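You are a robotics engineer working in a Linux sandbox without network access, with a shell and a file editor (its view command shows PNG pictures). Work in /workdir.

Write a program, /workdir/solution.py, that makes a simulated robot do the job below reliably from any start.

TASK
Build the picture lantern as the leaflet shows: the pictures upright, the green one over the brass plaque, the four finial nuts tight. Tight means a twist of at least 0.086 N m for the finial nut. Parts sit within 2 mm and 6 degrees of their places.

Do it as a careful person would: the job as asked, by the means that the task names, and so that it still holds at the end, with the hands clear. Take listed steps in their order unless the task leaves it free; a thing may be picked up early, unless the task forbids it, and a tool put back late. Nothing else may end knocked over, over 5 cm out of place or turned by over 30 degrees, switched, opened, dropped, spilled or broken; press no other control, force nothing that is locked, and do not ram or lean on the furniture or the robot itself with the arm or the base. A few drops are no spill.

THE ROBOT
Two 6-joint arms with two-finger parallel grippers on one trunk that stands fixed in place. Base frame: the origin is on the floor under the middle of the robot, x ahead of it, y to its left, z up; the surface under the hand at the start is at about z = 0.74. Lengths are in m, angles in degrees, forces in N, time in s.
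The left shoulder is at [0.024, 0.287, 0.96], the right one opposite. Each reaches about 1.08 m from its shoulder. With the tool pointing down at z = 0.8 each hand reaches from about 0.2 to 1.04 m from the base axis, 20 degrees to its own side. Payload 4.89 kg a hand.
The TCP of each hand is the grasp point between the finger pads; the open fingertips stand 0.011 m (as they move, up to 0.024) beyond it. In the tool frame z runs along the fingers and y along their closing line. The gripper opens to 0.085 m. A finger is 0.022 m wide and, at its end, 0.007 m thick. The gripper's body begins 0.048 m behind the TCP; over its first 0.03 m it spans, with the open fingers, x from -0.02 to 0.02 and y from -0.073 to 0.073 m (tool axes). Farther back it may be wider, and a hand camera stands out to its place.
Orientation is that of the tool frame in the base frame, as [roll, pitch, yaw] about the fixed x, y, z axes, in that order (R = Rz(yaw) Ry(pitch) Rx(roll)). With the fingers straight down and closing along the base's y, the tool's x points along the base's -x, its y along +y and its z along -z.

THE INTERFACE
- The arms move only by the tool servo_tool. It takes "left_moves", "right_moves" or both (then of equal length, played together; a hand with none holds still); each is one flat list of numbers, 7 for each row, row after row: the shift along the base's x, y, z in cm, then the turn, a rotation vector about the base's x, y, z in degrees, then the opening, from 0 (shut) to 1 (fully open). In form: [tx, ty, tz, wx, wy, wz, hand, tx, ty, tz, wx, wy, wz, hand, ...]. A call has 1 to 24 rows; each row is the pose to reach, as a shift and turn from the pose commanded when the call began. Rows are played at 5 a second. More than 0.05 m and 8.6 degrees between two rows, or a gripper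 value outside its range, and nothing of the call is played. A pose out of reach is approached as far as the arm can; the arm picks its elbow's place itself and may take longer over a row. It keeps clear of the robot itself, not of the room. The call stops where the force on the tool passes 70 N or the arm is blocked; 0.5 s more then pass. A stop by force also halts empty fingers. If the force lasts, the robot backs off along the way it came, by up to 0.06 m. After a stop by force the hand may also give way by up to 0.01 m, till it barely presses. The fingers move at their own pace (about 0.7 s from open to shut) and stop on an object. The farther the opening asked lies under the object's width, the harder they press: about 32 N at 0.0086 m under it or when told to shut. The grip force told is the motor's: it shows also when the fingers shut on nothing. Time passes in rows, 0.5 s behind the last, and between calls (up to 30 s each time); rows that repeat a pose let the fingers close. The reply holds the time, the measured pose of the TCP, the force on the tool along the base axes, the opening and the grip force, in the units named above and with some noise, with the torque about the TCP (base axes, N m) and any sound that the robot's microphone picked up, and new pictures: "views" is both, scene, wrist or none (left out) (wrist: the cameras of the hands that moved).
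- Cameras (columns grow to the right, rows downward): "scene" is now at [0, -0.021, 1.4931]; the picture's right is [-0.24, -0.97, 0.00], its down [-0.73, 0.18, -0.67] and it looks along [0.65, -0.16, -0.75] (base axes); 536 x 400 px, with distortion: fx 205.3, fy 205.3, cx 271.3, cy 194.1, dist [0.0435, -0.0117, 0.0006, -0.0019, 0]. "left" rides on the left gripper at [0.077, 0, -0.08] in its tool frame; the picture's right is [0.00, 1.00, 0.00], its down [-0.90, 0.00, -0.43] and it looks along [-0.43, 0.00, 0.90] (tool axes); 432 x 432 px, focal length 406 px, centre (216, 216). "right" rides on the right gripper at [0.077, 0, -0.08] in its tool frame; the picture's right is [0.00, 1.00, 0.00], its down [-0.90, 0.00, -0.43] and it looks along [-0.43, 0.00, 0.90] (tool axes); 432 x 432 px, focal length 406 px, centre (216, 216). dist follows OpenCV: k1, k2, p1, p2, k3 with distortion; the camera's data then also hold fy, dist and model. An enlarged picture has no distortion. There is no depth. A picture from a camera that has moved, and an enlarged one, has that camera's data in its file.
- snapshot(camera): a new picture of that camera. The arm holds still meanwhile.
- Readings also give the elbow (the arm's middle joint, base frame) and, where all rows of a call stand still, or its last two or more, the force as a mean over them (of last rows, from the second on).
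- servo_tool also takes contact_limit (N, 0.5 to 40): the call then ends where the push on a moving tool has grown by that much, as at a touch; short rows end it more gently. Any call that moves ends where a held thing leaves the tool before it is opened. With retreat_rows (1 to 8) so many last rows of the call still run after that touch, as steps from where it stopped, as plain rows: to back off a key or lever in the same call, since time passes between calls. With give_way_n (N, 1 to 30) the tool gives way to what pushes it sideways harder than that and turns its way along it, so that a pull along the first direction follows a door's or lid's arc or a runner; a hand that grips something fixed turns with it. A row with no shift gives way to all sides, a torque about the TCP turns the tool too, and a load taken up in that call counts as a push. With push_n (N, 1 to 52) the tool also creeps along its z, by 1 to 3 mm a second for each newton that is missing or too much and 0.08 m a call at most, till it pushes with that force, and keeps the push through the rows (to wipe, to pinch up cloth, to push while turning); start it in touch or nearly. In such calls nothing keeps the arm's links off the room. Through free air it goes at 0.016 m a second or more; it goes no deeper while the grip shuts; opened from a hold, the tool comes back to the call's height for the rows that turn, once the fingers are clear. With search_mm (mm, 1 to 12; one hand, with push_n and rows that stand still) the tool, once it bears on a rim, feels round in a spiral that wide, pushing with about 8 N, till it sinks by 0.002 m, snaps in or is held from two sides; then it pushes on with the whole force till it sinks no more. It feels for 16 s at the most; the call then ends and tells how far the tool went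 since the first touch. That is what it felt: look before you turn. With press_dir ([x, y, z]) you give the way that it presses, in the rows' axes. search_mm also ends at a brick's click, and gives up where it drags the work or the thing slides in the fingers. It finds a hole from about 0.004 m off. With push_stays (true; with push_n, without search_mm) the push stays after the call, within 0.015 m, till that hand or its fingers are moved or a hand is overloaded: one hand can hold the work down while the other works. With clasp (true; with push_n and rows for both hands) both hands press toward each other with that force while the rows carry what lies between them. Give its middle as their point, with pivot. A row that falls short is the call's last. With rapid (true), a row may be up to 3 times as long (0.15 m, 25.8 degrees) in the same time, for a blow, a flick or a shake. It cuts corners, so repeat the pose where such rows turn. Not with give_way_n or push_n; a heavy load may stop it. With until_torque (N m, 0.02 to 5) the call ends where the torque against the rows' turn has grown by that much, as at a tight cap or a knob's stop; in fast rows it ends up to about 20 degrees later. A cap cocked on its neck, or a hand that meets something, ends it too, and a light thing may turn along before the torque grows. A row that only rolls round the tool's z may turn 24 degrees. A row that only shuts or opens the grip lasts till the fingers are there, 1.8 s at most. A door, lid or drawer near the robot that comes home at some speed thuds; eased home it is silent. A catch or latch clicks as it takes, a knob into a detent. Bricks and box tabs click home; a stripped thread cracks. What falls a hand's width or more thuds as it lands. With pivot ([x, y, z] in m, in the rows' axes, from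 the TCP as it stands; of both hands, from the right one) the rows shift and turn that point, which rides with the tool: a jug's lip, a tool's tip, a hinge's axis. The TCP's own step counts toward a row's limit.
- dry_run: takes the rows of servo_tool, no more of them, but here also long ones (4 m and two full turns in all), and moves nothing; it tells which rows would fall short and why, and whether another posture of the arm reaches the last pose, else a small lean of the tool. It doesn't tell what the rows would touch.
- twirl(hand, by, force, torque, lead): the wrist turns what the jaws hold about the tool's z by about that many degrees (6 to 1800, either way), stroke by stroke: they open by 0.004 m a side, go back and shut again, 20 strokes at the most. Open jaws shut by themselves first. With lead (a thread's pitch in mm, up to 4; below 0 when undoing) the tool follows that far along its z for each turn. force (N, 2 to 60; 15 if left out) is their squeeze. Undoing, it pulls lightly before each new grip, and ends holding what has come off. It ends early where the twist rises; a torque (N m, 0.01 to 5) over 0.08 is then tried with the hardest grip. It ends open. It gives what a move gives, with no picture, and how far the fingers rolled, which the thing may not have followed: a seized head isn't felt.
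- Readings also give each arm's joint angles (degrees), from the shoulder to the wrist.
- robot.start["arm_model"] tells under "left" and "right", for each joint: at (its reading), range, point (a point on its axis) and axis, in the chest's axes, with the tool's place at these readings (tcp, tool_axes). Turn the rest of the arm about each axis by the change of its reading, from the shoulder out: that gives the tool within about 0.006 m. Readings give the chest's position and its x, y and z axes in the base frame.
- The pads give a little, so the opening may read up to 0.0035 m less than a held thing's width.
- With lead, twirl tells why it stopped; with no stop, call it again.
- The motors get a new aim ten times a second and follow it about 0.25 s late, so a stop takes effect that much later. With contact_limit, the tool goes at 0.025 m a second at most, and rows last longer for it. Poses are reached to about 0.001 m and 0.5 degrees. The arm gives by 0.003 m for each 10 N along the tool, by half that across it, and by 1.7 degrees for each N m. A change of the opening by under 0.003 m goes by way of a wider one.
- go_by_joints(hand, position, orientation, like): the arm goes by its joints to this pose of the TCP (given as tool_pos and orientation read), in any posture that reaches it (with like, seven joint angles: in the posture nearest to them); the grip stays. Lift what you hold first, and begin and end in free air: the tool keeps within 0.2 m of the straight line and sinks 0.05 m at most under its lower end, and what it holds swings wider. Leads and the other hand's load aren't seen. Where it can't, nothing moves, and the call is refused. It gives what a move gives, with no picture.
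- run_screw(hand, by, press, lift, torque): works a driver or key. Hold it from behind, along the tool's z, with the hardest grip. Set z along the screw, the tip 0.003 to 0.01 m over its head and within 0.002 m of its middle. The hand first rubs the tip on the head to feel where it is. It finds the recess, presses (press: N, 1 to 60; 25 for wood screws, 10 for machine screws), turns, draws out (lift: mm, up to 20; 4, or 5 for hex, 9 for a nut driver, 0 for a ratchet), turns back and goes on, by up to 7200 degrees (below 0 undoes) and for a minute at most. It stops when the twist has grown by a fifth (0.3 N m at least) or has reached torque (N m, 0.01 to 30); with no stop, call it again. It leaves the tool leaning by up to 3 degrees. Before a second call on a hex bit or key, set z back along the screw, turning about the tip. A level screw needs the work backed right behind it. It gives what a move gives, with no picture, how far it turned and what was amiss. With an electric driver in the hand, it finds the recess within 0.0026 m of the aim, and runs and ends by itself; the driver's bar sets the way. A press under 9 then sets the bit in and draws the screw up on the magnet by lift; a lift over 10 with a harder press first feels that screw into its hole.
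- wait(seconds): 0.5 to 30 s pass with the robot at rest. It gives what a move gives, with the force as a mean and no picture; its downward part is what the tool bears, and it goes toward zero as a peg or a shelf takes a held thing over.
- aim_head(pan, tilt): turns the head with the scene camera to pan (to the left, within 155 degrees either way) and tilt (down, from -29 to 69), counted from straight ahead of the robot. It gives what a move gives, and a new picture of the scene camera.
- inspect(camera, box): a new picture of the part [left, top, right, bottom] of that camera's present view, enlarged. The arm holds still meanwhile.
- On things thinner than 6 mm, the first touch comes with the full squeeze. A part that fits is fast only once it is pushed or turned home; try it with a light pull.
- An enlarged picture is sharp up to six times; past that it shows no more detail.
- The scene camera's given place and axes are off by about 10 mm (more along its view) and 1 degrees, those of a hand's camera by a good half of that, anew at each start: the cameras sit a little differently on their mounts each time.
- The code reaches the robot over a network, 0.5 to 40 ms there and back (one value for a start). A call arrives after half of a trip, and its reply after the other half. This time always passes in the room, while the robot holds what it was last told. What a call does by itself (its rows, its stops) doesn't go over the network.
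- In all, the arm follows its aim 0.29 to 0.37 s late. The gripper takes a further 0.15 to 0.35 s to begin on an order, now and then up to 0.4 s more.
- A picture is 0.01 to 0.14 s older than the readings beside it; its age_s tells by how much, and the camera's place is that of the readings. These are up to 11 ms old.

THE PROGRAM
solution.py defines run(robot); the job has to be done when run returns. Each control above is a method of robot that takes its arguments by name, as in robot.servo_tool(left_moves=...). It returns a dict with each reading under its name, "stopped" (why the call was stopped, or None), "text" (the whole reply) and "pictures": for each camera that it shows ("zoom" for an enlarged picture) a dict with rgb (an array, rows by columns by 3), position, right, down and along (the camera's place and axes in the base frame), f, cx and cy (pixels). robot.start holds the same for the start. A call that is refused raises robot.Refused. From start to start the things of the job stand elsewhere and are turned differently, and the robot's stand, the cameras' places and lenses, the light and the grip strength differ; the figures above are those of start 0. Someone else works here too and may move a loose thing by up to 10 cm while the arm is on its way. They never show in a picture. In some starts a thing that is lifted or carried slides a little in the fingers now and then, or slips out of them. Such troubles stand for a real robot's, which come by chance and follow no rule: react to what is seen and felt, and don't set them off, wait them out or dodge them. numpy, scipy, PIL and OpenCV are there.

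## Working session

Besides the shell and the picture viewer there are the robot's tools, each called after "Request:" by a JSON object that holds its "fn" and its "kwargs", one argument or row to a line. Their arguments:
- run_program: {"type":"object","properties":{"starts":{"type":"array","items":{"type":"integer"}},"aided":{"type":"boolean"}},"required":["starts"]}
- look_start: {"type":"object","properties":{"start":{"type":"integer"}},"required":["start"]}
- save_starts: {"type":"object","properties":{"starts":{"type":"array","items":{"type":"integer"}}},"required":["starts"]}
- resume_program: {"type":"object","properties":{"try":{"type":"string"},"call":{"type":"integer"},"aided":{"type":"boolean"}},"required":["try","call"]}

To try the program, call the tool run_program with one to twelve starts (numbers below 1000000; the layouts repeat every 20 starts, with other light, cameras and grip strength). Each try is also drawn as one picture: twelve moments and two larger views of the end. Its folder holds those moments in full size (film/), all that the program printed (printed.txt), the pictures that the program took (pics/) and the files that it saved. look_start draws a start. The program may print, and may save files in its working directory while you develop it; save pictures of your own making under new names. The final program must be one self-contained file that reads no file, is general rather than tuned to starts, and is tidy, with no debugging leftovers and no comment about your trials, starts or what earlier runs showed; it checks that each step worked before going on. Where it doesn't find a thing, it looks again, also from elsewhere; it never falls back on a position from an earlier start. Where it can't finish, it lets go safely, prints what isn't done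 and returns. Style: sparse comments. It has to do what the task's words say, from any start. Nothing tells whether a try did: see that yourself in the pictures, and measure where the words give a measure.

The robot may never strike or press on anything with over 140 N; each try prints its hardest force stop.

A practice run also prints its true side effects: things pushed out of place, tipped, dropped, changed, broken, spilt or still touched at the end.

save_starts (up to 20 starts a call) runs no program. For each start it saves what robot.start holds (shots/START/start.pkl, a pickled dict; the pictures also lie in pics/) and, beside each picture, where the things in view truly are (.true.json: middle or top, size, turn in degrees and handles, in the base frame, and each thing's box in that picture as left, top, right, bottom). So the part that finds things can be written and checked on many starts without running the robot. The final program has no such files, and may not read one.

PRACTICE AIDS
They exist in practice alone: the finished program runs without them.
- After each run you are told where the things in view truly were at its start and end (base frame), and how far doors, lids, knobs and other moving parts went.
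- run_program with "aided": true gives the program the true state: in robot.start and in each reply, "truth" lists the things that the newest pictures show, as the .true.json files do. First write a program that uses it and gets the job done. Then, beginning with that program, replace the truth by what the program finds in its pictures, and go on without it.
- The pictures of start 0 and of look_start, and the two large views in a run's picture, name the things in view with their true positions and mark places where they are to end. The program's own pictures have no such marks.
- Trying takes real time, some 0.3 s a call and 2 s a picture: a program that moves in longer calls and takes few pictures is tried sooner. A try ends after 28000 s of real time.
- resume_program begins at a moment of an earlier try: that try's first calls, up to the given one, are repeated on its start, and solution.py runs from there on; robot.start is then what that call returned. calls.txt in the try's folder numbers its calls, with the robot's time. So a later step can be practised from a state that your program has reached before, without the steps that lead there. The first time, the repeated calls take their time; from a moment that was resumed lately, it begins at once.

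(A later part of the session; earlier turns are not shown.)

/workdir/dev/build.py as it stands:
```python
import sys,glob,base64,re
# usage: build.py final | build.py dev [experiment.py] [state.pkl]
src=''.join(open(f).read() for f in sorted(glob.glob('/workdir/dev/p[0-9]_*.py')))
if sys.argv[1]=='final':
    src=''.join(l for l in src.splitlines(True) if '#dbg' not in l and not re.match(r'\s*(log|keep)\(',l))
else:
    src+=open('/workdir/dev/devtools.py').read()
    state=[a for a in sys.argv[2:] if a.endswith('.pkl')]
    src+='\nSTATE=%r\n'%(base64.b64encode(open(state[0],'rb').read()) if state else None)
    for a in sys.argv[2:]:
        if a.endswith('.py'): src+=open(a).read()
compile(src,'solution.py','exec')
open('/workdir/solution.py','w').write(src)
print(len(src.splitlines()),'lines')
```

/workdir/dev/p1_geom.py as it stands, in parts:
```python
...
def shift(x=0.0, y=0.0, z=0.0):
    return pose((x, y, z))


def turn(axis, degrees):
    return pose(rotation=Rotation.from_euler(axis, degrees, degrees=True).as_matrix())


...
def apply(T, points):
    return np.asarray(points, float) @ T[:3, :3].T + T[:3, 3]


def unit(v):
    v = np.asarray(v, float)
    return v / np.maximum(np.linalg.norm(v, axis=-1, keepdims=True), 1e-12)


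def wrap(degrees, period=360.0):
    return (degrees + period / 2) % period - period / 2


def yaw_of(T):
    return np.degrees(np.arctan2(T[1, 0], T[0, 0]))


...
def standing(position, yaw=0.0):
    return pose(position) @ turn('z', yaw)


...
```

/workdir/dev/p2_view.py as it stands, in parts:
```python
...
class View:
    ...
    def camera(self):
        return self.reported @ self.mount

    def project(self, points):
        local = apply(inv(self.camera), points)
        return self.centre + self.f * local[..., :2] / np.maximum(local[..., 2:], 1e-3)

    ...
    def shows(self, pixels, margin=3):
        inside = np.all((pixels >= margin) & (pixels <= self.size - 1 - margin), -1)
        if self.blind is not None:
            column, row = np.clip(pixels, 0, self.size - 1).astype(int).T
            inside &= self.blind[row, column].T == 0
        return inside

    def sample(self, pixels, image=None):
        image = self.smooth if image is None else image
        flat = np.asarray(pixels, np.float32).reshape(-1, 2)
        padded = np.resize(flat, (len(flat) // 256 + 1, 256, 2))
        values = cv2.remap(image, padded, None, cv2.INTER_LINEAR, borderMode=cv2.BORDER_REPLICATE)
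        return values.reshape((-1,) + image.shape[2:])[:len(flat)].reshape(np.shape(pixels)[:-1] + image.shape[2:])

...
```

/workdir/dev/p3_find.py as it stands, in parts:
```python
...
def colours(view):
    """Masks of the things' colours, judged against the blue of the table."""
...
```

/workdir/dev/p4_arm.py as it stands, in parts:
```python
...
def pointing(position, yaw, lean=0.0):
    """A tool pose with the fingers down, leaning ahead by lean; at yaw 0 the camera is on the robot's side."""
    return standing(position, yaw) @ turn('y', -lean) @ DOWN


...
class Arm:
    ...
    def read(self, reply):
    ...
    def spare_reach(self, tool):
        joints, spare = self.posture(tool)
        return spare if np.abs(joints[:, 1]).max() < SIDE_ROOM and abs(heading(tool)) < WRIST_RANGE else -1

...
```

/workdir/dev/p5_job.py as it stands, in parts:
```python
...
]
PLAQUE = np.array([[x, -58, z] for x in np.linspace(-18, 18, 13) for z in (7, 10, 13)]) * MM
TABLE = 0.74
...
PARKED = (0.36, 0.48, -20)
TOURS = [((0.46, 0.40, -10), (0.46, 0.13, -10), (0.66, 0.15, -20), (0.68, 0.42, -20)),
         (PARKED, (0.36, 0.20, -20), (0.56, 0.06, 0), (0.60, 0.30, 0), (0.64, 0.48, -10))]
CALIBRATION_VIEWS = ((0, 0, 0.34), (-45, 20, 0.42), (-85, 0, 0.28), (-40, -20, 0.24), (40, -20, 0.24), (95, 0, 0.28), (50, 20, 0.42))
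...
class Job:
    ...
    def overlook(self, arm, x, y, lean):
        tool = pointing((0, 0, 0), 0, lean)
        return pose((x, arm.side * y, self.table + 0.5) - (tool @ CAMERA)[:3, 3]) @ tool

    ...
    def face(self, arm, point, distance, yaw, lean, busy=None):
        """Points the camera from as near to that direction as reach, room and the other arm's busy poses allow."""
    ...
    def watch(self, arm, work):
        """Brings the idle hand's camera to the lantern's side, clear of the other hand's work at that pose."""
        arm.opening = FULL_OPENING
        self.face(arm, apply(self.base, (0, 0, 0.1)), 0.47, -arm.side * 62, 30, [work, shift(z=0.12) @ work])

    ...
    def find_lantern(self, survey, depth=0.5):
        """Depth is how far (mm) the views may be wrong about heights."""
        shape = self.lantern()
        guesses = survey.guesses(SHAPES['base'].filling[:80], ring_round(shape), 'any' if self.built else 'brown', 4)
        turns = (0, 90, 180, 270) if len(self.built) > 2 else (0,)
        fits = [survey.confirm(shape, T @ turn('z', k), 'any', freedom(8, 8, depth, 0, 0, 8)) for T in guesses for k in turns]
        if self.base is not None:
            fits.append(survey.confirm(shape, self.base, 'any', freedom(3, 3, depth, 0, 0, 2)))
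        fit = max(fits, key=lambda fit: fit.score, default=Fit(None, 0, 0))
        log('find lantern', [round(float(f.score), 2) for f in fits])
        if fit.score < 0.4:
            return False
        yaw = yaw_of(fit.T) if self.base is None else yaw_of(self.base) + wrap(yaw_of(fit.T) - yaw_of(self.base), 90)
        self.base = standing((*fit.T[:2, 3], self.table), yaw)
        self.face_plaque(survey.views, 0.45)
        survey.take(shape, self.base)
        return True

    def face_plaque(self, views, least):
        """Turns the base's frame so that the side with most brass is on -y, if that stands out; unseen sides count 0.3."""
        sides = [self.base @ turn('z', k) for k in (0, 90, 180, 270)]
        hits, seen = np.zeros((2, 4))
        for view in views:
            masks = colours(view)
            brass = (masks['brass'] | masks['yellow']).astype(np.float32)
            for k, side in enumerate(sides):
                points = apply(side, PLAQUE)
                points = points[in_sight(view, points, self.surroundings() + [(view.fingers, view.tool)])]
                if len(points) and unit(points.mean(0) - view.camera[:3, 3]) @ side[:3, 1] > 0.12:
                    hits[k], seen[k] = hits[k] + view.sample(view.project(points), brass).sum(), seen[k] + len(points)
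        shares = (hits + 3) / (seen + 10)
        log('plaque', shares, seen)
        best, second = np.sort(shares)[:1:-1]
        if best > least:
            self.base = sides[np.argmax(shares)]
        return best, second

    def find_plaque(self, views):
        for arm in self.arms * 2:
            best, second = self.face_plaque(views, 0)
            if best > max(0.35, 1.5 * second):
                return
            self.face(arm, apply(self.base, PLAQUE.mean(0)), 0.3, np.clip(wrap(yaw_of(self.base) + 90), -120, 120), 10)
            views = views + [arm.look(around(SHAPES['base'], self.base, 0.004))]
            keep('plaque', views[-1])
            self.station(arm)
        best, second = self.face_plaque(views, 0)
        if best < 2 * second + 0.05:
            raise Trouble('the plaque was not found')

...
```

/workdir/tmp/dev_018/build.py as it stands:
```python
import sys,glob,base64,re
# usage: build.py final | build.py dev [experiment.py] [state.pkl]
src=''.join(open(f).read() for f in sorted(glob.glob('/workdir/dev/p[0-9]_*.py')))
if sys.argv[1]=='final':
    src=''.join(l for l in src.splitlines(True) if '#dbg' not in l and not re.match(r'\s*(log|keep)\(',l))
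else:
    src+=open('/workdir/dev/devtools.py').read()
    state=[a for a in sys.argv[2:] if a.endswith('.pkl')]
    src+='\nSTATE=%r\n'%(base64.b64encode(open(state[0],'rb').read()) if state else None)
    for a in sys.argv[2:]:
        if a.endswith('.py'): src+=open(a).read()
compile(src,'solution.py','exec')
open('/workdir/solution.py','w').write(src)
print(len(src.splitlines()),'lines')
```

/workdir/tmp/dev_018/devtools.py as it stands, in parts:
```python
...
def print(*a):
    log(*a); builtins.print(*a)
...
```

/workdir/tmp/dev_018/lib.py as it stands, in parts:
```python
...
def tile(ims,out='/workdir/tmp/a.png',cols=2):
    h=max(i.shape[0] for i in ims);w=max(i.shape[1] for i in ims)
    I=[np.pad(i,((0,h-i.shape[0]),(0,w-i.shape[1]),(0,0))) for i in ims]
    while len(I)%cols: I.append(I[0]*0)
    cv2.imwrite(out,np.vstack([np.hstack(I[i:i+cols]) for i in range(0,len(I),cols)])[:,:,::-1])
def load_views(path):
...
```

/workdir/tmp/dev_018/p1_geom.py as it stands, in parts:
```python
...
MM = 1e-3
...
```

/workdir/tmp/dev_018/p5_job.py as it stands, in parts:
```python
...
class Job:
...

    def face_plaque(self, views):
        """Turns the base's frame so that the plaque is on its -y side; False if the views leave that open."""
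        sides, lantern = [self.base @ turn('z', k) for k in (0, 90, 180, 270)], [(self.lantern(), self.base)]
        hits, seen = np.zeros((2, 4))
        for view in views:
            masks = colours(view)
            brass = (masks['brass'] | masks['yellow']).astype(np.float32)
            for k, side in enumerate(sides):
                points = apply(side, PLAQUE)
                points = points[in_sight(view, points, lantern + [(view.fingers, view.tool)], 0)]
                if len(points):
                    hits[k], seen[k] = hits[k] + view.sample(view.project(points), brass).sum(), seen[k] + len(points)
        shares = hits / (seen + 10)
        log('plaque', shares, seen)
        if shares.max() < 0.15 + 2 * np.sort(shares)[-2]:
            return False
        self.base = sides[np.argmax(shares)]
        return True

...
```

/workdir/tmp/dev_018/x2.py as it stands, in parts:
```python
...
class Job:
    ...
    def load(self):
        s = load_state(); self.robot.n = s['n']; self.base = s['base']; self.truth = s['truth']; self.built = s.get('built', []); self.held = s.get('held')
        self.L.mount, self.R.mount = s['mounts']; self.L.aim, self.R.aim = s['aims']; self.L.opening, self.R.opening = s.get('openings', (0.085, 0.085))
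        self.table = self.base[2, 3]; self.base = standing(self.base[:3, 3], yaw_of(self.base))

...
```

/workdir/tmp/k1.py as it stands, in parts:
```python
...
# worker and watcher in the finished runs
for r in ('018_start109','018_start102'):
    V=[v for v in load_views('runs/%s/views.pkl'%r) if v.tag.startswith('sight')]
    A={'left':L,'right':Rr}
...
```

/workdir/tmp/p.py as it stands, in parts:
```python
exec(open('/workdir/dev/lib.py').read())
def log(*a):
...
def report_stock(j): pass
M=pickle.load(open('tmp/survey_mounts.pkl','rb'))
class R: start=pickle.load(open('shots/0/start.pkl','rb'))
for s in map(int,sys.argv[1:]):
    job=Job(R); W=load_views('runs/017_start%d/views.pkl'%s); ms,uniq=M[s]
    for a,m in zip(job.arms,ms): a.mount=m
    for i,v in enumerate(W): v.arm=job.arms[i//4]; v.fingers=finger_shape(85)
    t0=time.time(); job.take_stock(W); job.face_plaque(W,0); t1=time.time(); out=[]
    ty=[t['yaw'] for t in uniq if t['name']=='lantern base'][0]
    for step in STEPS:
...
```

```bash
cd /workdir && cat > tmp/v2.py <<'EOF'
exec(open('/workdir/dev/lib.py').read())
M=pickle.load(open('tmp/survey_mounts.pkl','rb'))
ims=[]
def strip(v,B):
    xs,zs=np.meshgrid(np.linspace(-56,56,225),np.linspace(26,-4,60)); P=apply(B,np.stack([xs,0*xs-57.5,zs],-1)*MM)
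    px=v.project(P); 
    im=v.sample(px,v.rgb); m=colours(v); br=v.sample(px,(m['brass']|m['yellow']).astype(np.float32))
    return np.vstack([im,np.repeat(br[...,None],3,2)*255]).astype(np.uint8)
def facing(v,B): return unit(apply(B,PLAQUE.mean(0))-v.camera[:3,3])@B[:3,1]
for s in range(100,110):
    W=load_views('runs/017_start%d/views.pkl'%s); ms,uniq=M[s]
    t=[t for t in uniq if t['name']=='lantern base'][0]; B=standing((*t['centre'][:2],0.74),t['yaw'])@shift(y=0.001)
    for i,v in enumerate(W): v.mount=ms[i//4]
    W=[v for v in W if facing(v,B)>0.12 and v.shows(v.project(apply(B,PLAQUE))).all()]
    for v in W[:3]:
        im=strip(v,B); cv2.putText(im,'%d %.2f'%(s,facing(v,B)),(2,75),0,0.4,(255,0,0),1); ims.append(im)
for r,yaw in (('018_start109',-20),('018_start102',-130),('018_start104',-33)):
    for v in load_views('runs/%s/views.pkl'%r):
        if v.tag=='calib':
            B=v.items[0][1]; B=B@turn('z',90*round(wrap(yaw-yaw_of(B))/90))
            if facing(v,B)>0.12:
                v.mount=np.eye(4)
                im=strip(v,B); cv2.putText(im,'c%s %.2f'%(r[-3:],facing(v,B)),(2,75),0,0.4,(255,0,0),1); ims.append(im)
tile(ims,cols=6)
EOF
python3 tmp/v2.py
```

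```text
(no output)
```

View /workdir/tmp/a.png

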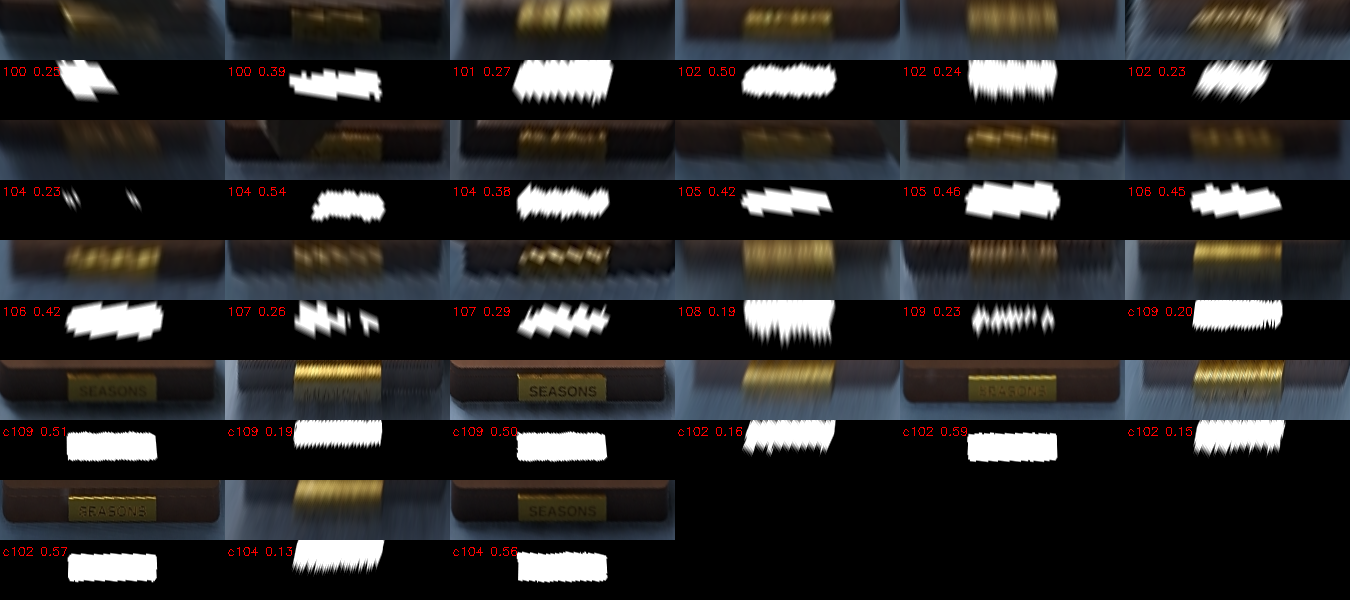

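```bash
cd /workdir && python3 - <<'EOF'
s=open('dev/p5_job.py').read()
s=s.replace("for z in (7, 10, 13)]) * MM","for z in (11, 14, 17)]) * MM")
s=s.replace("        self.face_plaque(survey.views, 0.45)\n","")
s=s.replace('''    def face_plaque(self, views, least):
        """Turns the base's frame so that the side with most brass is on -y, if that stands out; unseen sides count 0.3."""''','''    def face_plaque(self, views):
        """Turns the base's frame so that the side with most brass is on -y; an unseen side counts as 0.3 brass."""''')
s=s.replace('''        best, second = np.sort(shares)[:1:-1]
        if best > least:
            self.base = sides[np.argmax(shares)]
        return best, second
''','''        self.base = sides[np.argmax(shares)]
        return np.sort(shares)[:1:-1]
''')
s=s.replace("self.face_plaque(views, 0)","self.face_plaque(views)").replace("if best > max(0.35, 1.5 * second):","if best > max(0.45, 1.5 * second):")
open('dev/p5_job.py','w').write(s)
EOF
sed -i 's/job.face_plaque(W,0)/job.face_plaque(W)/' tmp/p.py
cat > tmp/k3.py <<'EOF'
exec(open('/workdir/dev/lib.py').read())
import re
def log(*a): OUT.append(' '.join(map(str,a[2:])) if a[0]=='   face' else str(a[0]))
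class R: start=pickle.load(open('shots/0/start.pkl','rb'))
for line in open('tmp/layouts.txt'):
    if line.startswith('=='): n=line.split()[1]
    if 'lantern base' in line:
        m=re.match(r'\s+(.*?) \[(.*?)\] \[.*?\] (\S+)',line); job=Job(R); job.base=standing((*eval(m[2])[:2],0.74),float(m[3]))
        for a in job.arms: a.aim=job.overlook(a,*PARKED)
        job.travel=lambda arm,T,*a,**k: None
        for arm in job.arms:
            OUT=[]
            for yaw, lean, distance in CALIBRATION_VIEWS: job.face(arm, apply(job.base, (0, 0, 0.055)), distance, -arm.side * yaw, lean)
            OUT.append('W:'); 
            for h in (-85,0,85): job.watch(arm,pointing(apply(job.base,(0,0,0.1)),h))
            if n in ('0','2','4','15','19','8'): print(n,arm.name,' | '.join(OUT))
print([a.spare_reach(job.overlook(a,*p)) for p in TOURS[0]+TOURS[1] for a in job.arms[:1]])
EOF
python3 tmp/k3.py; python3 dev/build.py dev
```

```text
0 left 45 20 + -15 0 0 | -40 -20 + 0 20 0 | W:
0 right W:
2 left -40 -20 + 0 10 0 | W:
2 right -40 -20 + -15 0 0 | 40 -20 + 30 10 0 | W:
4 left W:
4 right -45 20 + 15 0 0 | -85 0 + 0 -10 0 | -40 -20 + -15 0 0 | 40 -20 + 0 20 0 | W:
8 left W:
8 right W:
15 left W:
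15 right -45 20 + 15 0 0 | -85 0 + 0 -10 0 | 40 -20 + 0 20 0 | W:
19 left W:
19 right W:
[np.float64(0.22691148209192913), np.float64(0.17203401295498866), np.float64(0.01412583355390884), np.float64(0.038076327124961784), np.float64(0.2765125220001404), np.float64(0.24258407171240415), np.float64(0.09703238019454019), np.float64(0.13774841559840767), np.float64(0.09012731403705077)]
1493 lines
```

Request:
{"fn": "run_program", "kwargs": {
  "starts": [110,111,112,113,114,115,116,117,118,119,121,124],
  "aided": true
}}

```text
start 110: the program ran to its end; ended at 1190 s after 387 calls; force stops 0; side effects: none; picture: runs/020_start110/film.png
truly, at the start (base frame, m): lantern base middle [0.695, -0.007, 0.799], turned -75.0 degrees; battery tea light middle [0.741, -0.319, 0.758], turned -29.0 degrees; diffuser tube middle [0.825, 0.067, 0.77], turned -95.0 degrees; corner post middle [0.819, -0.134, 0.792], turned -71.0 degrees; corner post middle [0.834, -0.176, 0.792], turned -71.0 degrees; corner post middle [0.849, -0.218, 0.792], turned -71.0 degrees; corner post middle [0.864, -0.261, 0.792], turned -71.0 degrees; spring panel middle [0.715, 0.245, 0.786], turned -10.0 degrees; summer panel middle [0.734, 0.347, 0.786], turned -10.0 degrees; autumn panel middle [0.706, 0.193, 0.786], turned -10.0 degrees; winter panel middle [0.725, 0.298, 0.786], turned -10.0 degrees; lantern roof middle [0.555, -0.19, 0.76], turned 26.0 degrees; finial nut middle [0.735, 0.104, 0.752], turned -135.0 degrees; finial nut middle [0.797, 0.123, 0.752], turned -80.0 degrees; finial nut middle [0.545, 0.221, 0.752], turned 79.0 degrees; finial nut middle [0.619, 0.203, 0.752], turned 52.0 degrees
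truly, at the end (base frame, m): lantern base middle [0.696, -0.003, 0.799], turned -81.0 degrees; corner post middle [0.664, -0.049, 0.8], turned -81.0 degrees; corner post middle [0.651, 0.03, 0.8], turned 9.0 degrees; corner post middle [0.744, -0.036, 0.8], turned 9.0 degrees; spring panel middle [0.658, -0.01, 0.801], turned -81.0 degrees; summer panel middle [0.704, -0.043, 0.801], turned 9.0 degrees; autumn panel middle [0.738, 0.003, 0.801], turned -81.0 degrees; winter panel middle [0.691, 0.037, 0.801], turned 9.0 degrees; lantern roof middle [0.698, -0.003, 0.864], turned 9.0 degrees; finial nut middle [0.735, 0.104, 0.752], turned -135.0 degrees; finial nut middle [0.797, 0.123, 0.752], turned -80.0 degrees; finial nut middle [0.73, 0.043, 0.862], turned 74.0 degrees; finial nut middle [0.743, -0.035, 0.862], turned 47.0 degrees
Stopped: a nut does not screw down.
Not done: nut, nut, nut

start 111: the program ran to its end; ended at 1693 s after 492 calls; force stops 0; side effects: none; picture: runs/020_start111/film.png
truly, at the start (base frame, m): lantern base middle [0.616, 0.004, 0.799], turned -139.0 degrees; battery tea light middle [0.598, -0.125, 0.758], turned -86.0 degrees; diffuser tube middle [0.674, -0.143, 0.77], turned 49.0 degrees; corner post middle [0.605, -0.253, 0.792], turned -80.0 degrees; corner post middle [0.613, -0.297, 0.792], turned -80.0 degrees; corner post middle [0.621, -0.342, 0.792], turned -80.0 degrees; corner post middle [0.629, -0.386, 0.792], turned -80.0 degrees; spring panel middle [0.623, 0.181, 0.786], turned 8.0 degrees; summer panel middle [0.608, 0.284, 0.786], turned 8.0 degrees; autumn panel middle [0.631, 0.129, 0.786], turned 8.0 degrees; winter panel middle [0.616, 0.235, 0.786], turned 8.0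 degrees; lantern roof middle [0.463, -0.236, 0.76], turned 38.0 degrees; finial nut middle [0.645, 0.383, 0.752], turned 79.0 degrees; finial nut middle [0.44, 0.027, 0.752], turned 150.0 degrees; finial nut middle [0.501, -0.049, 0.752], turned 69.0 degrees; finial nut middle [0.537, 0.245, 0.752], turned 109.0 degrees
truly, at the end (base frame, m): lantern base middle [0.614, 0.003, 0.799], turned -141.0 degrees; corner post middle [0.671, -0.003, 0.8], turned -51.0 degrees; corner post middle [0.608, -0.054, 0.8], turned 39.0 degrees; corner post middle [0.621, 0.059, 0.8], turned 39.0 degrees; corner post middle [0.558, 0.009, 0.8], turned -52.0 degrees; spring panel middle [0.589, 0.033, 0.801], turned 39.0 degrees; summer panel middle [0.583, -0.023, 0.801], turned -51.0 degrees; autumn panel middle [0.64, -0.029, 0.801], turned 39.0 degrees; winter panel middle [0.646, 0.027, 0.801], turned -51.0 degrees; lantern roof middle [0.615, 0.002, 0.864], turned 39.0 degrees; finial nut middle [0.671, -0.003, 0.862], turned 99.0 degrees; finial nut middle [0.62, 0.059, 0.862], turned 163.0 degrees; finial nut middle [0.608, -0.053, 0.862], turned 89.0 degrees; finial nut middle [0.558, 0.009, 0.862], turned 132.0 degrees

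start 112: the program ran to its end; ended at 1612 s after 430 calls; force stops 0; side effects: none; picture: runs/020_start112/film.png
truly, at the start (base frame, m): lantern base middle [0.734, 0.041, 0.799], turned -80.0 degrees; battery tea light middle [0.63, -0.177, 0.758], turned -8.0 degrees; diffuser tube middle [0.75, -0.112, 0.77], turned 19.0 degrees; corner post middle [0.851, -0.214, 0.792], turned -121.0 degrees; corner post middle [0.828, -0.253, 0.792], turned -121.0 degrees; corner post middle [0.805, -0.291, 0.792], turned -121.0 degrees; corner post middle [0.782, -0.33, 0.792], turned -121.0 degrees; spring panel middle [0.773, 0.222, 0.786], turned -1.0 degrees; summer panel middle [0.776, 0.326, 0.786], turned -1.0 degrees; autumn panel middle [0.772, 0.17, 0.786], turned -1.0 degrees; winter panel middle [0.775, 0.277, 0.786], turned -1.0 degrees; lantern roof middle [0.619, -0.305, 0.76], turned 170.0 degrees; finial nut middle [0.613, 0.111, 0.752], turned -59.0 degrees; finial nut middle [0.668, 0.185, 0.752], turned -164.0 degrees; finial nut middle [0.616, 0.06, 0.752], turned -103.0 degrees; finial nut middle [0.519, 0.243, 0.752], turned -16.0 degrees
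truly, at the end (base frame, m): lantern base middle [0.731, 0.039, 0.799], turned -81.0 degrees; corner post middle [0.766, 0.085, 0.8], turned -172.0 degrees; corner post middle [0.698, -0.006, 0.8], turned -82.0 degrees; corner post middle [0.686, 0.073, 0.8], turned -172.0 degrees; spring panel middle [0.692, 0.033, 0.801], turned -81.0 degrees; winter panel middle [0.726, 0.079, 0.801], turned 9.0 degrees; lantern roof middle [0.732, 0.04, 0.864], turned -171.0 degrees; finial nut middle [0.765, 0.085, 0.862], turned -75.0 degrees; finial nut middle [0.686, 0.073, 0.862], turned -170.0 degrees; finial nut middle [0.698, -0.006, 0.862], turned -114.0 degrees; finial nut middle [0.777, 0.006, 0.862], turned -30.0 degrees

start 113: the program crashed; ended at 422 s after 149 calls; force stops 0; side effects: none; picture: runs/020_start113/film.png
truly, at the start (base frame, m): lantern base middle [0.713, 0.061, 0.799], turned 65.0 degrees; battery tea light middle [0.55, 0.008, 0.758], turned -53.0 degrees; diffuser tube middle [0.646, 0.211, 0.77], turned -69.0 degrees; corner post middle [0.785, -0.064, 0.792], turned -91.0 degrees; corner post middle [0.784, -0.109, 0.792], turned -91.0 degrees; corner post middle [0.783, -0.154, 0.792], turned -91.0 degrees; corner post middle [0.782, -0.199, 0.792], turned -91.0 degrees; spring panel middle [0.719, 0.347, 0.786], turned -8.0 degrees; summer panel middle [0.733, 0.45, 0.786], turned -8.0 degrees; autumn panel middle [0.711, 0.296, 0.786], turned -8.0 degrees; winter panel middle [0.726, 0.401, 0.786], turned -8.0 degrees; lantern roof middle [0.618, -0.14, 0.76], turned -142.0 degrees; finial nut middle [0.603, 0.517, 0.752], turned 131.0 degrees; finial nut middle [0.839, 0.363, 0.752], turned -7.0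 degrees; finial nut middle [0.609, 0.285, 0.752], turned 82.0 degrees; finial nut middle [0.505, 0.314, 0.752], turned -54.0 degrees
truly, at the end (base frame, m): lantern base middle [0.713, 0.061, 0.799], turned 65.0 degrees; diffuser tube middle [0.713, 0.06, 0.79], turned -93.0 degrees; corner post middle [0.785, -0.064, 0.792], turned -91.0 degrees; corner post middle [0.784, -0.109, 0.792], turned -91.0 degrees; corner post middle [0.766, 0.08, 0.8], turned 155.0 degrees; corner post middle [0.694, 0.114, 0.8], turned -115.0 degrees; spring panel middle [0.719, 0.347, 0.786], turned -8.0 degrees; summer panel middle [0.733, 0.45, 0.786], turned -8.0 degrees; autumn panel middle [0.711, 0.296, 0.786], turned -8.0 degrees; winter panel middle [0.726, 0.401, 0.786], turned -8.0 degrees; lantern roof middle [0.618, -0.14, 0.76], turned -142.0 degrees; finial nut middle [0.603, 0.517, 0.752], turned 131.0 degrees; finial nut middle [0.839, 0.363, 0.752], turned -7.0 degrees; finial nut middle [0.609, 0.285, 0.752], turned 82.0 degrees; finial nut middle [0.505, 0.314, 0.752], turned -54.0 degrees; leaflet middle [0.952, 0.095, 0.873], turned -86.0 degrees
Traceback (most recent call last):
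  File "solution.py", line 1428, in run
    job.build()
    ~~~~~~~~~^^
  File "solution.py", line 1413, in build
    save(self, 'built%d' % len(self.built))  #dbg
    ~~~~^^^^^^^^^^^^^^^^^^^^^^^^^^^^^^^^^^^
  File "solution.py", line 1482, in save
    built=[GOALS.index(g) for g in job.built], things=[(t.kind, t.colour, t.T, t.score) for t in job.things]), open('state_%s.pkl' % tag, 'wb'))
                                                                               ^^^^^^^
AttributeError: 'Thing' object has no attribute 'score'

start 114: the program did not end by itself; ended at 153 s after 56 calls; force stops 0; side effects: none; picture: runs/020_start114/film.png
truly, at the start (base frame, m): lantern base middle [0.738, 0.042, 0.799], turned 40.0 degrees; battery tea light middle [0.473, 0.23, 0.758], turned -71.0 degrees; diffuser tube middle [0.51, 0.115, 0.77], turned 38.0 degrees; corner post middle [0.776, -0.083, 0.792], turned -111.0 degrees; corner post middle [0.76, -0.125, 0.792], turned -111.0 degrees; corner post middle [0.744, -0.167, 0.792], turned -111.0 degrees; corner post middle [0.729, -0.209, 0.792], turned -111.0 degrees; spring panel middle [0.645, 0.237, 0.786], turned 7.0 degrees; summer panel middle [0.631, 0.34, 0.786], turned 7.0 degrees; autumn panel middle [0.651, 0.186, 0.786], turned 7.0 degrees; winter panel middle [0.637, 0.292, 0.786], turned 7.0 degrees; lantern roof middle [0.535, -0.127, 0.76], turned -156.0 degrees; finial nut middle [0.621, 0.055, 0.752], turned -30.0 degrees; finial nut middle [0.536, -0.015, 0.752], turned 79.0 degrees; finial nut middle [0.721, 0.446, 0.752], turned 162.0 degrees; panel rack middle [0.641, 0.264, 0.752], turned -83.0 degrees
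truly, at the end (base frame, m): lantern base middle [0.738, 0.042, 0.799], turned 40.0 degrees; battery tea light middle [0.473, 0.23, 0.758], turned -71.0 degrees; diffuser tube middle [0.51, 0.115, 0.77], turned 38.0 degrees; corner post middle [0.776, -0.083, 0.792], turned -111.0 degrees; corner post middle [0.76, -0.125, 0.792], turned -111.0 degrees; corner post middle [0.744, -0.167, 0.792], turned -111.0 degrees; corner post middle [0.729, -0.209, 0.792], turned -111.0 degrees; spring panel middle [0.645, 0.237, 0.786], turned 7.0 degrees; summer panel middle [0.631, 0.34, 0.786], turned 7.0 degrees; autumn panel middle [0.651, 0.186, 0.786], turned 7.0 degrees; winter panel middle [0.637, 0.292, 0.786], turned 7.0 degrees; lantern roof middle [0.535, -0.127, 0.76], turned -156.0 degrees; finial nut middle [0.621, 0.055, 0.752], turned -30.0 degrees; finial nut middle [0.592, 0.118, 0.752], turned 80.0 degrees; finial nut middle [0.536, -0.015, 0.752], turned 79.0 degrees; finial nut middle [0.721, 0.446, 0.752], turned 162.0 degrees

start 115: the program ran to its end; ended at 1508 s after 407 calls; force stops 0; side effects: none; picture: runs/020_start115/film.png
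truly, at the start (base frame, m): lantern base middle [0.699, 0.158, 0.799], turned -88.0 degrees; battery tea light middle [0.511, 0.189, 0.758], turned 165.0 degrees; diffuser tube middle [0.811, 0.148, 0.77], turned -158.0 degrees; corner post middle [0.74, -0.039, 0.792], turned -65.0 degrees; corner post middle [0.759, -0.08, 0.792], turned -65.0 degrees; corner post middle [0.778, -0.121, 0.792], turned -65.0 degrees; corner post middle [0.797, -0.162, 0.792], turned -65.0 degrees; spring panel middle [0.708, 0.318, 0.786], turned 3.0 degrees; summer panel middle [0.703, 0.422, 0.786], turned 3.0 degrees; autumn panel middle [0.711, 0.266, 0.786], turned 3.0 degrees; winter panel middle [0.705, 0.373, 0.786], turned 3.0 degrees; lantern roof middle [0.496, -0.007, 0.76], turned -53.0 degrees; finial nut middle [0.776, 0.379, 0.752], turned 42.0 degrees; finial nut middle [0.54, 0.26, 0.752], turned -165.0 degrees; finial nut middle [0.552, 0.471, 0.752], turned -108.0 degrees; finial nut middle [0.593, 0.321, 0.752], turned -178.0 degrees
truly, at the end (base frame, m): lantern base middle [0.698, 0.159, 0.799], turned -88.0 degrees; battery tea light middle [0.699, 0.159, 0.774], turned 166.0 degrees; diffuser tube middle [0.7, 0.158, 0.79], turned -149.0 degrees; corner post middle [0.658, 0.198, 0.8], turned 2.0 degrees; corner post middle [0.66, 0.118, 0.8], turned -89.0 degrees; corner post middle [0.74, 0.12, 0.8], turned 2.0 degrees; spring panel middle [0.659, 0.157, 0.801], turned -88.0 degrees; summer panel middle [0.701, 0.118, 0.801], turned 2.0 degrees; autumn panel middle [0.739, 0.159, 0.801], turned -88.0 degrees; winter panel middle [0.698, 0.199, 0.801], turned 2.0 degrees; lantern roof middle [0.699, 0.158, 0.864], turned -88.0 degrees; finial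 nut middle [0.737, 0.2, 0.862], turned 21.0 degrees; finial nut middle [0.66, 0.118, 0.862], turned -177.0 degrees; finial nut middle [0.74, 0.12, 0.862], turned -126.0 degrees; finial nut middle [0.657, 0.197, 0.862], turned 170.0 degrees

start 116: the program ran to its end; ended at 327 s after 122 calls; force stops 0; side effects: none; picture: runs/020_start116/film.png
truly, at the start (base frame, m): lantern base middle [0.602, 0.118, 0.799], turned -112.0 degrees; battery tea light middle [0.383, -0.006, 0.758], turned -136.0 degrees; diffuser tube middle [0.348, 0.102, 0.77], turned -82.0 degrees; corner post middle [0.663, -0.07, 0.792], turned -92.0 degrees; corner post middle [0.661, -0.115, 0.792], turned -92.0 degrees; corner post middle [0.66, -0.16, 0.792], turned -92.0 degrees; corner post middle [0.658, -0.205, 0.792], turned -92.0 degrees; spring panel middle [0.606, 0.353, 0.786], turned -5.0 degrees; summer panel middle [0.616, 0.457, 0.786], turned -5.0 degrees; autumn panel middle [0.602, 0.301, 0.786], turned -5.0 degrees; winter panel middle [0.611, 0.408, 0.786], turned -5.0 degrees; lantern roof middle [0.474, -0.171, 0.76], turned 139.0 degrees; finial nut middle [0.614, 0.225, 0.752], turned -47.0 degrees; finial nut middle [0.509, 0.324, 0.752], turned 109.0 degrees; finial nut middle [0.71, 0.33, 0.752], turned -165.0 degrees; finial nut middle [0.577, 0.519, 0.752], turned 67.0 degrees
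truly, at the end (base frame, m): lantern base middle [0.602, 0.118, 0.799], turned -112.0 degrees; battery tea light middle [0.604, 0.118, 0.774], turned -158.0 degrees; diffuser tube middle [0.348, 0.102, 0.77], turned -82.0 degrees; corner post middle [0.663, -0.07, 0.792], turned -92.0 degrees; corner post middle [0.661, -0.115, 0.792], turned -92.0 degrees; corner post middle [0.66, -0.16, 0.792], turned -92.0 degrees; corner post middle [0.658, -0.205, 0.792], turned -92.0 degrees; spring panel middle [0.606, 0.353, 0.786], turned -5.0 degrees; summer panel middle [0.616, 0.457, 0.786], turned -5.0 degrees; autumn panel middle [0.602, 0.301, 0.786], turned -5.0 degrees; winter panel middle [0.611, 0.408, 0.786], turned -5.0 degrees; lantern roof middle [0.474, -0.171, 0.76], turned 139.0 degrees; finial nut middle [0.614, 0.225, 0.752], turned -47.0 degrees; finial nut middle [0.509, 0.324, 0.752], turned 109.0 degrees; finial nut middle [0.71, 0.33, 0.752], turned -165.0 degrees; finial nut middle [0.577, 0.519, 0.752], turned 67.0 degrees
Stopped: no tube was found.
Not done: tube, post, post, post, post, blue panel, orange panel, yellow panel, green panel, roof, nut, nut, nut, nut

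start 117: the program ran to its end; ended at 1623 s after 429 calls; force stops 0; side effects: none; picture: runs/020_start117/film.png
truly, at the start (base frame, m): lantern base middle [0.65, 0.027, 0.799], turned -121.0 degrees; battery tea light middle [0.568, 0.178, 0.758], turned -74.0 degrees; diffuser tube middle [0.809, -0.012, 0.77], turned -16.0 degrees; corner post middle [0.735, -0.175, 0.792], turned -70.0 degrees; corner post middle [0.75, -0.217, 0.792], turned -70.0 degrees; corner post middle [0.765, -0.26, 0.792], turned -70.0 degrees; corner post middle [0.781, -0.302, 0.792], turned -70.0 degrees; spring panel middle [0.674, 0.206, 0.786], turned -2.0 degrees; summer panel middle [0.678, 0.31, 0.786], turned -2.0 degrees; autumn panel middle [0.672, 0.154, 0.786], turned -2.0 degrees; winter panel middle [0.676, 0.261, 0.786], turned -2.0 degrees; lantern roof middle [0.539, -0.273, 0.76], turned -124.0 degrees; finial nut middle [0.797, 0.141, 0.752], turned -153.0 degrees; finial nut middle [0.781, 0.098, 0.752], turned -80.0 degrees; finial nut middle [0.582, 0.277, 0.752], turned -19.0 degrees; finial nut middle [0.765, 0.454, 0.752], turned 121.0 degrees
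truly, at the end (base frame, m): lantern base middle [0.647, 0.029, 0.799], turned -124.0 degrees; battery tea light middle [0.648, 0.029, 0.774], turned -107.0 degrees; corner post middle [0.704, 0.039, 0.8], turned -125.0 degrees; corner post middle [0.658, -0.027, 0.8], turned -35.0 degrees; corner post middle [0.592, 0.018, 0.8], turned -124.0 degrees; corner post middle [0.637, 0.084, 0.8], turned -34.0 degrees; spring panel middle [0.615, 0.051, 0.801], turned 56.0 degrees; summer panel middle [0.625, -0.004, 0.801], turned -34.0 degrees; autumn panel middle [0.681, 0.006, 0.801], turned 56.0 degrees; winter panel middle [0.671, 0.062, 0.801], turned -34.0 degrees; lantern roof middle [0.648, 0.029, 0.864], turned -124.0 degrees; finial nut middle [0.637, 0.084, 0.862], turned 140.0 degrees; finial nut middle [0.592, 0.018, 0.862], turned -130.0 degrees; finial nut middle [0.703, 0.039, 0.862], turned -78.0 degrees; finial nut middle [0.658, -0.027, 0.862], turned 61.0 degrees

start 118: the program did not end by itself; ended at 113 s after 47 calls; force stops 0; side effects: none; picture: runs/020_start118/film.png
truly, at the start (base frame, m): lantern base middle [0.602, -0.049, 0.799], turned 9.0 degrees; battery tea light middle [0.591, -0.228, 0.758], turned -154.0 degrees; diffuser tube middle [0.693, -0.165, 0.77], turned 48.0 degrees; corner post middle [0.763, -0.279, 0.792], turned -97.0 degrees; corner post middle [0.757, -0.323, 0.792], turned -97.0 degrees; corner post middle [0.751, -0.368, 0.792], turned -97.0 degrees; corner post middle [0.745, -0.413, 0.792], turned -97.0 degrees; spring panel middle [0.766, 0.137, 0.786], turned -2.0 degrees; summer panel middle [0.769, 0.241, 0.786], turned -2.0 degrees; autumn panel middle [0.764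, 0.085, 0.786], turned -2.0 degrees; winter panel middle [0.767, 0.191, 0.786], turned -2.0 degrees; lantern roof middle [0.463, -0.301, 0.76], turned -176.0 degrees; finial nut middle [0.694, 0.157, 0.752], turned 110.0 degrees; finial nut middle [0.561, 0.049, 0.752], turned -170.0 degrees; finial nut middle [0.526, 0.327, 0.752], turned -67.0 degrees; finial nut middle [0.621, 0.125, 0.752], turned 75.0 degrees
truly, at the end (base frame, m): lantern base middle [0.602, -0.049, 0.799], turned 9.0 degrees; battery tea light middle [0.591, -0.228, 0.758], turned -154.0 degrees; diffuser tube middle [0.693, -0.165, 0.77], turned 48.0 degrees; corner post middle [0.763, -0.279, 0.792], turned -97.0 degrees; corner post middle [0.757, -0.323, 0.792], turned -97.0 degrees; corner post middle [0.751, -0.368, 0.792], turned -97.0 degrees; corner post middle [0.745, -0.413, 0.792], turned -97.0 degrees; spring panel middle [0.766, 0.137, 0.786], turned -2.0 degrees; summer panel middle [0.769, 0.241, 0.786], turned -2.0 degrees; autumn panel middle [0.764, 0.085, 0.786], turned -2.0 degrees; winter panel middle [0.767, 0.191, 0.786], turned -2.0 degrees; lantern roof middle [0.463, -0.301, 0.76], turned -176.0 degrees; finial nut middle [0.694, 0.157, 0.752], turned 110.0 degrees; finial nut middle [0.561, 0.049, 0.752], turned -170.0 degrees; finial nut middle [0.526, 0.327, 0.752], turned -67.0 degrees; finial nut middle [0.621, 0.125, 0.752], turned 75.0 degrees

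start 119: the program ran to its end; ended at 643 s after 262 calls; force stops 0; side effects: none; picture: runs/020_start119/film.png
truly, at the start (base frame, m): lantern base middle [0.459, 0.043, 0.799], turned 164.0 degrees; battery tea light middle [0.488, -0.079, 0.758], turned -106.0 degrees; diffuser tube middle [0.593, -0.038, 0.77], turned 37.0 degrees; corner post middle [0.64, -0.207, 0.792], turned -102.0 degrees; corner post middle [0.631, -0.251, 0.792], turned -102.0 degrees; corner post middle [0.621, -0.295, 0.792], turned -102.0 degrees; corner post middle [0.612, -0.339, 0.792], turned -102.0 degrees; spring panel middle [0.603, 0.244, 0.786], turned 9.0 degrees; summer panel middle [0.587, 0.347, 0.786], turned 9.0 degrees; autumn panel middle [0.61, 0.192, 0.786], turned 9.0 degrees; winter panel middle [0.595, 0.298, 0.786], turned 9.0 degrees; lantern roof middle [0.452, -0.305, 0.76], turned -43.0 degrees; finial nut middle [0.76, 0.287, 0.752], turned 50.0 degrees; finial nut middle [0.678, 0.199, 0.752], turned 1.0 degrees; finial nut middle [0.49, 0.3, 0.752], turned -178.0 degrees; finial nut middle [0.661, 0.004, 0.752], turned -141.0 degrees
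truly, at the end (base frame, m): lantern base middle [0.458, 0.042, 0.799], turned 164.0 degrees; diffuser tube middle [0.458, 0.041, 0.79], turned 22.0 degrees; corner post middle [0.409, 0.015, 0.8], turned 164.0 degrees; corner post middle [0.485, -0.008, 0.8], turned 164.0 degrees; corner post middle [0.507, 0.069, 0.8], turned 164.0 degrees; corner post middle [0.431, 0.091, 0.8], turned -106.0 degrees; spring panel middle [0.603, 0.244, 0.786], turned 9.0 degrees; summer panel middle [0.587, 0.347, 0.786], turned 9.0 degrees; autumn panel middle [0.61, 0.192, 0.786], turned 9.0 degrees; winter panel middle [0.595, 0.298, 0.786], turned 9.0 degrees; lantern roof middle [0.452, -0.305, 0.76], turned -43.0 degrees; finial nut middle [0.76, 0.287, 0.752], turned 50.0 degrees; finial nut middle [0.49, 0.3, 0.752], turned -178.0 degrees
Stopped: no blue panel was found.
Not done: blue panel, orange panel, yellow panel, green panel, roof, nut, nut, nut, nut

start 121: the program did not end by itself; ended at 93 s after 50 calls; force stops 0; side effects: none; picture: runs/020_start121/film.png
truly, at the start (base frame, m): lantern base middle [0.501, 0.025, 0.799], turned 18.0 degrees; battery tea light middle [0.515, -0.212, 0.758], turned -57.0 degrees; diffuser tube middle [0.667, -0.215, 0.77], turned -124.0 degrees; corner post middle [0.727, -0.297, 0.792], turned -80.0 degrees; corner post middle [0.735, -0.342, 0.792], turned -80.0 degrees; corner post middle [0.743, -0.386, 0.792], turned -80.0 degrees; corner post middle [0.751, -0.43, 0.792], turned -80.0 degrees; spring panel middle [0.558, 0.204, 0.786], turned 7.0 degrees; summer panel middle [0.545, 0.307, 0.786], turned 7.0 degrees; autumn panel middle [0.565, 0.152, 0.786], turned 7.0 degrees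; winter panel middle [0.551, 0.258, 0.786], turned 7.0 degrees; lantern roof middle [0.599, -0.396, 0.76], turned -13.0 degrees; finial nut middle [0.393, -0.128, 0.752], turned -69.0 degrees; finial nut middle [0.639, -0.047, 0.752], turned 118.0 degrees; finial nut middle [0.52, -0.082, 0.752], turned -171.0 degrees; finial nut middle [0.683, -0.083, 0.752], turned -60.0 degrees
truly, at the end (base frame, m): lantern base middle [0.501, 0.025, 0.799], turned 18.0 degrees; battery tea light middle [0.515, -0.212, 0.758], turned -57.0 degrees; diffuser tube middle [0.667, -0.215, 0.77], turned -124.0 degrees; corner post middle [0.727, -0.297, 0.792], turned -80.0 degrees; corner post middle [0.735, -0.342, 0.792], turned -80.0 degrees; corner post middle [0.743, -0.386, 0.792], turned -80.0 degrees; corner post middle [0.751, -0.43, 0.792], turned -80.0 degrees; spring panel middle [0.558, 0.204, 0.786], turned 7.0 degrees; summer panel middle [0.545, 0.307, 0.786], turned 7.0 degrees; autumn panel middle [0.565, 0.152, 0.786], turned 7.0 degrees; winter panel middle [0.551, 0.258, 0.786], turned 7.0 degrees; lantern roof middle [0.599, -0.396, 0.76], turned -13.0 degrees; finial nut middle [0.393, -0.128, 0.752], turned -69.0 degrees; finial nut middle [0.639, -0.047, 0.752], turned 118.0 degrees; finial nut middle [0.52, -0.082, 0.752], turned -171.0 degrees; finial nut middle [0.683, -0.083, 0.752], turned -60.0 degrees

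start 124: the program ran to its end; ended at 1603 s after 435 calls; force stops 0; side effects: none; picture: runs/020_start124/film.png
truly, at the start (base frame, m): lantern base middle [0.731, 0.134, 0.799], turned -33.0 degrees; battery tea light middle [0.565, 0.182, 0.758], turned -35.0 degrees; diffuser tube middle [0.628, -0.009, 0.77], turned 56.0 degrees; corner post middle [0.792, -0.103, 0.792], turned -88.0 degrees; corner post middle [0.794, -0.148, 0.792], turned -88.0 degrees; corner post middle [0.796, -0.193, 0.792], turned -88.0 degrees; corner post middle [0.797, -0.238, 0.792], turned -88.0 degrees; spring panel middle [0.699, 0.324, 0.786], turned -27.0 degrees; summer panel middle [0.746, 0.416, 0.786], turned -27.0 degrees; autumn panel middle [0.675, 0.278, 0.786], turned -27.0 degrees; winter panel middle [0.724, 0.372, 0.786], turned -27.0 degrees; lantern roof middle [0.565, -0.252, 0.76], turned 169.0 degrees; finial nut middle [0.624, 0.207, 0.752], turned -118.0 degrees; finial nut middle [0.574, 0.093, 0.752], turned -17.0 degrees; finial nut middle [0.554, 0.437, 0.752], turned -121.0 degrees; finial nut middle [0.764, 0.519, 0.752], turned -44.0 degrees
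truly, at the end (base frame, m): lantern base middle [0.731, 0.132, 0.799], turned -35.0 degrees; corner post middle [0.787, 0.143, 0.8], turned 55.0 degrees; corner post middle [0.676, 0.122, 0.8], turned -34.0 degrees; corner post middle [0.742, 0.077, 0.8], turned -126.0 degrees; corner post middle [0.722, 0.188, 0.8], turned 55.0 degrees; spring panel middle [0.71, 0.1, 0.801], turned -35.0 degrees; autumn panel middle [0.755, 0.165, 0.801], turned -35.0 degrees; winter panel middle [0.699, 0.155, 0.801], turned 55.0 degrees; lantern roof middle [0.731, 0.133, 0.864], turned 145.0 degrees; finial nut middle [0.787, 0.143, 0.862], turned -169.0 degrees; finial nut middle [0.742, 0.077, 0.862], turned -69.0 degrees; finial nut middle [0.676, 0.123, 0.862], turned -175.0 degrees; finial nut middle [0.721, 0.188, 0.862], turned -101.0 degrees
```

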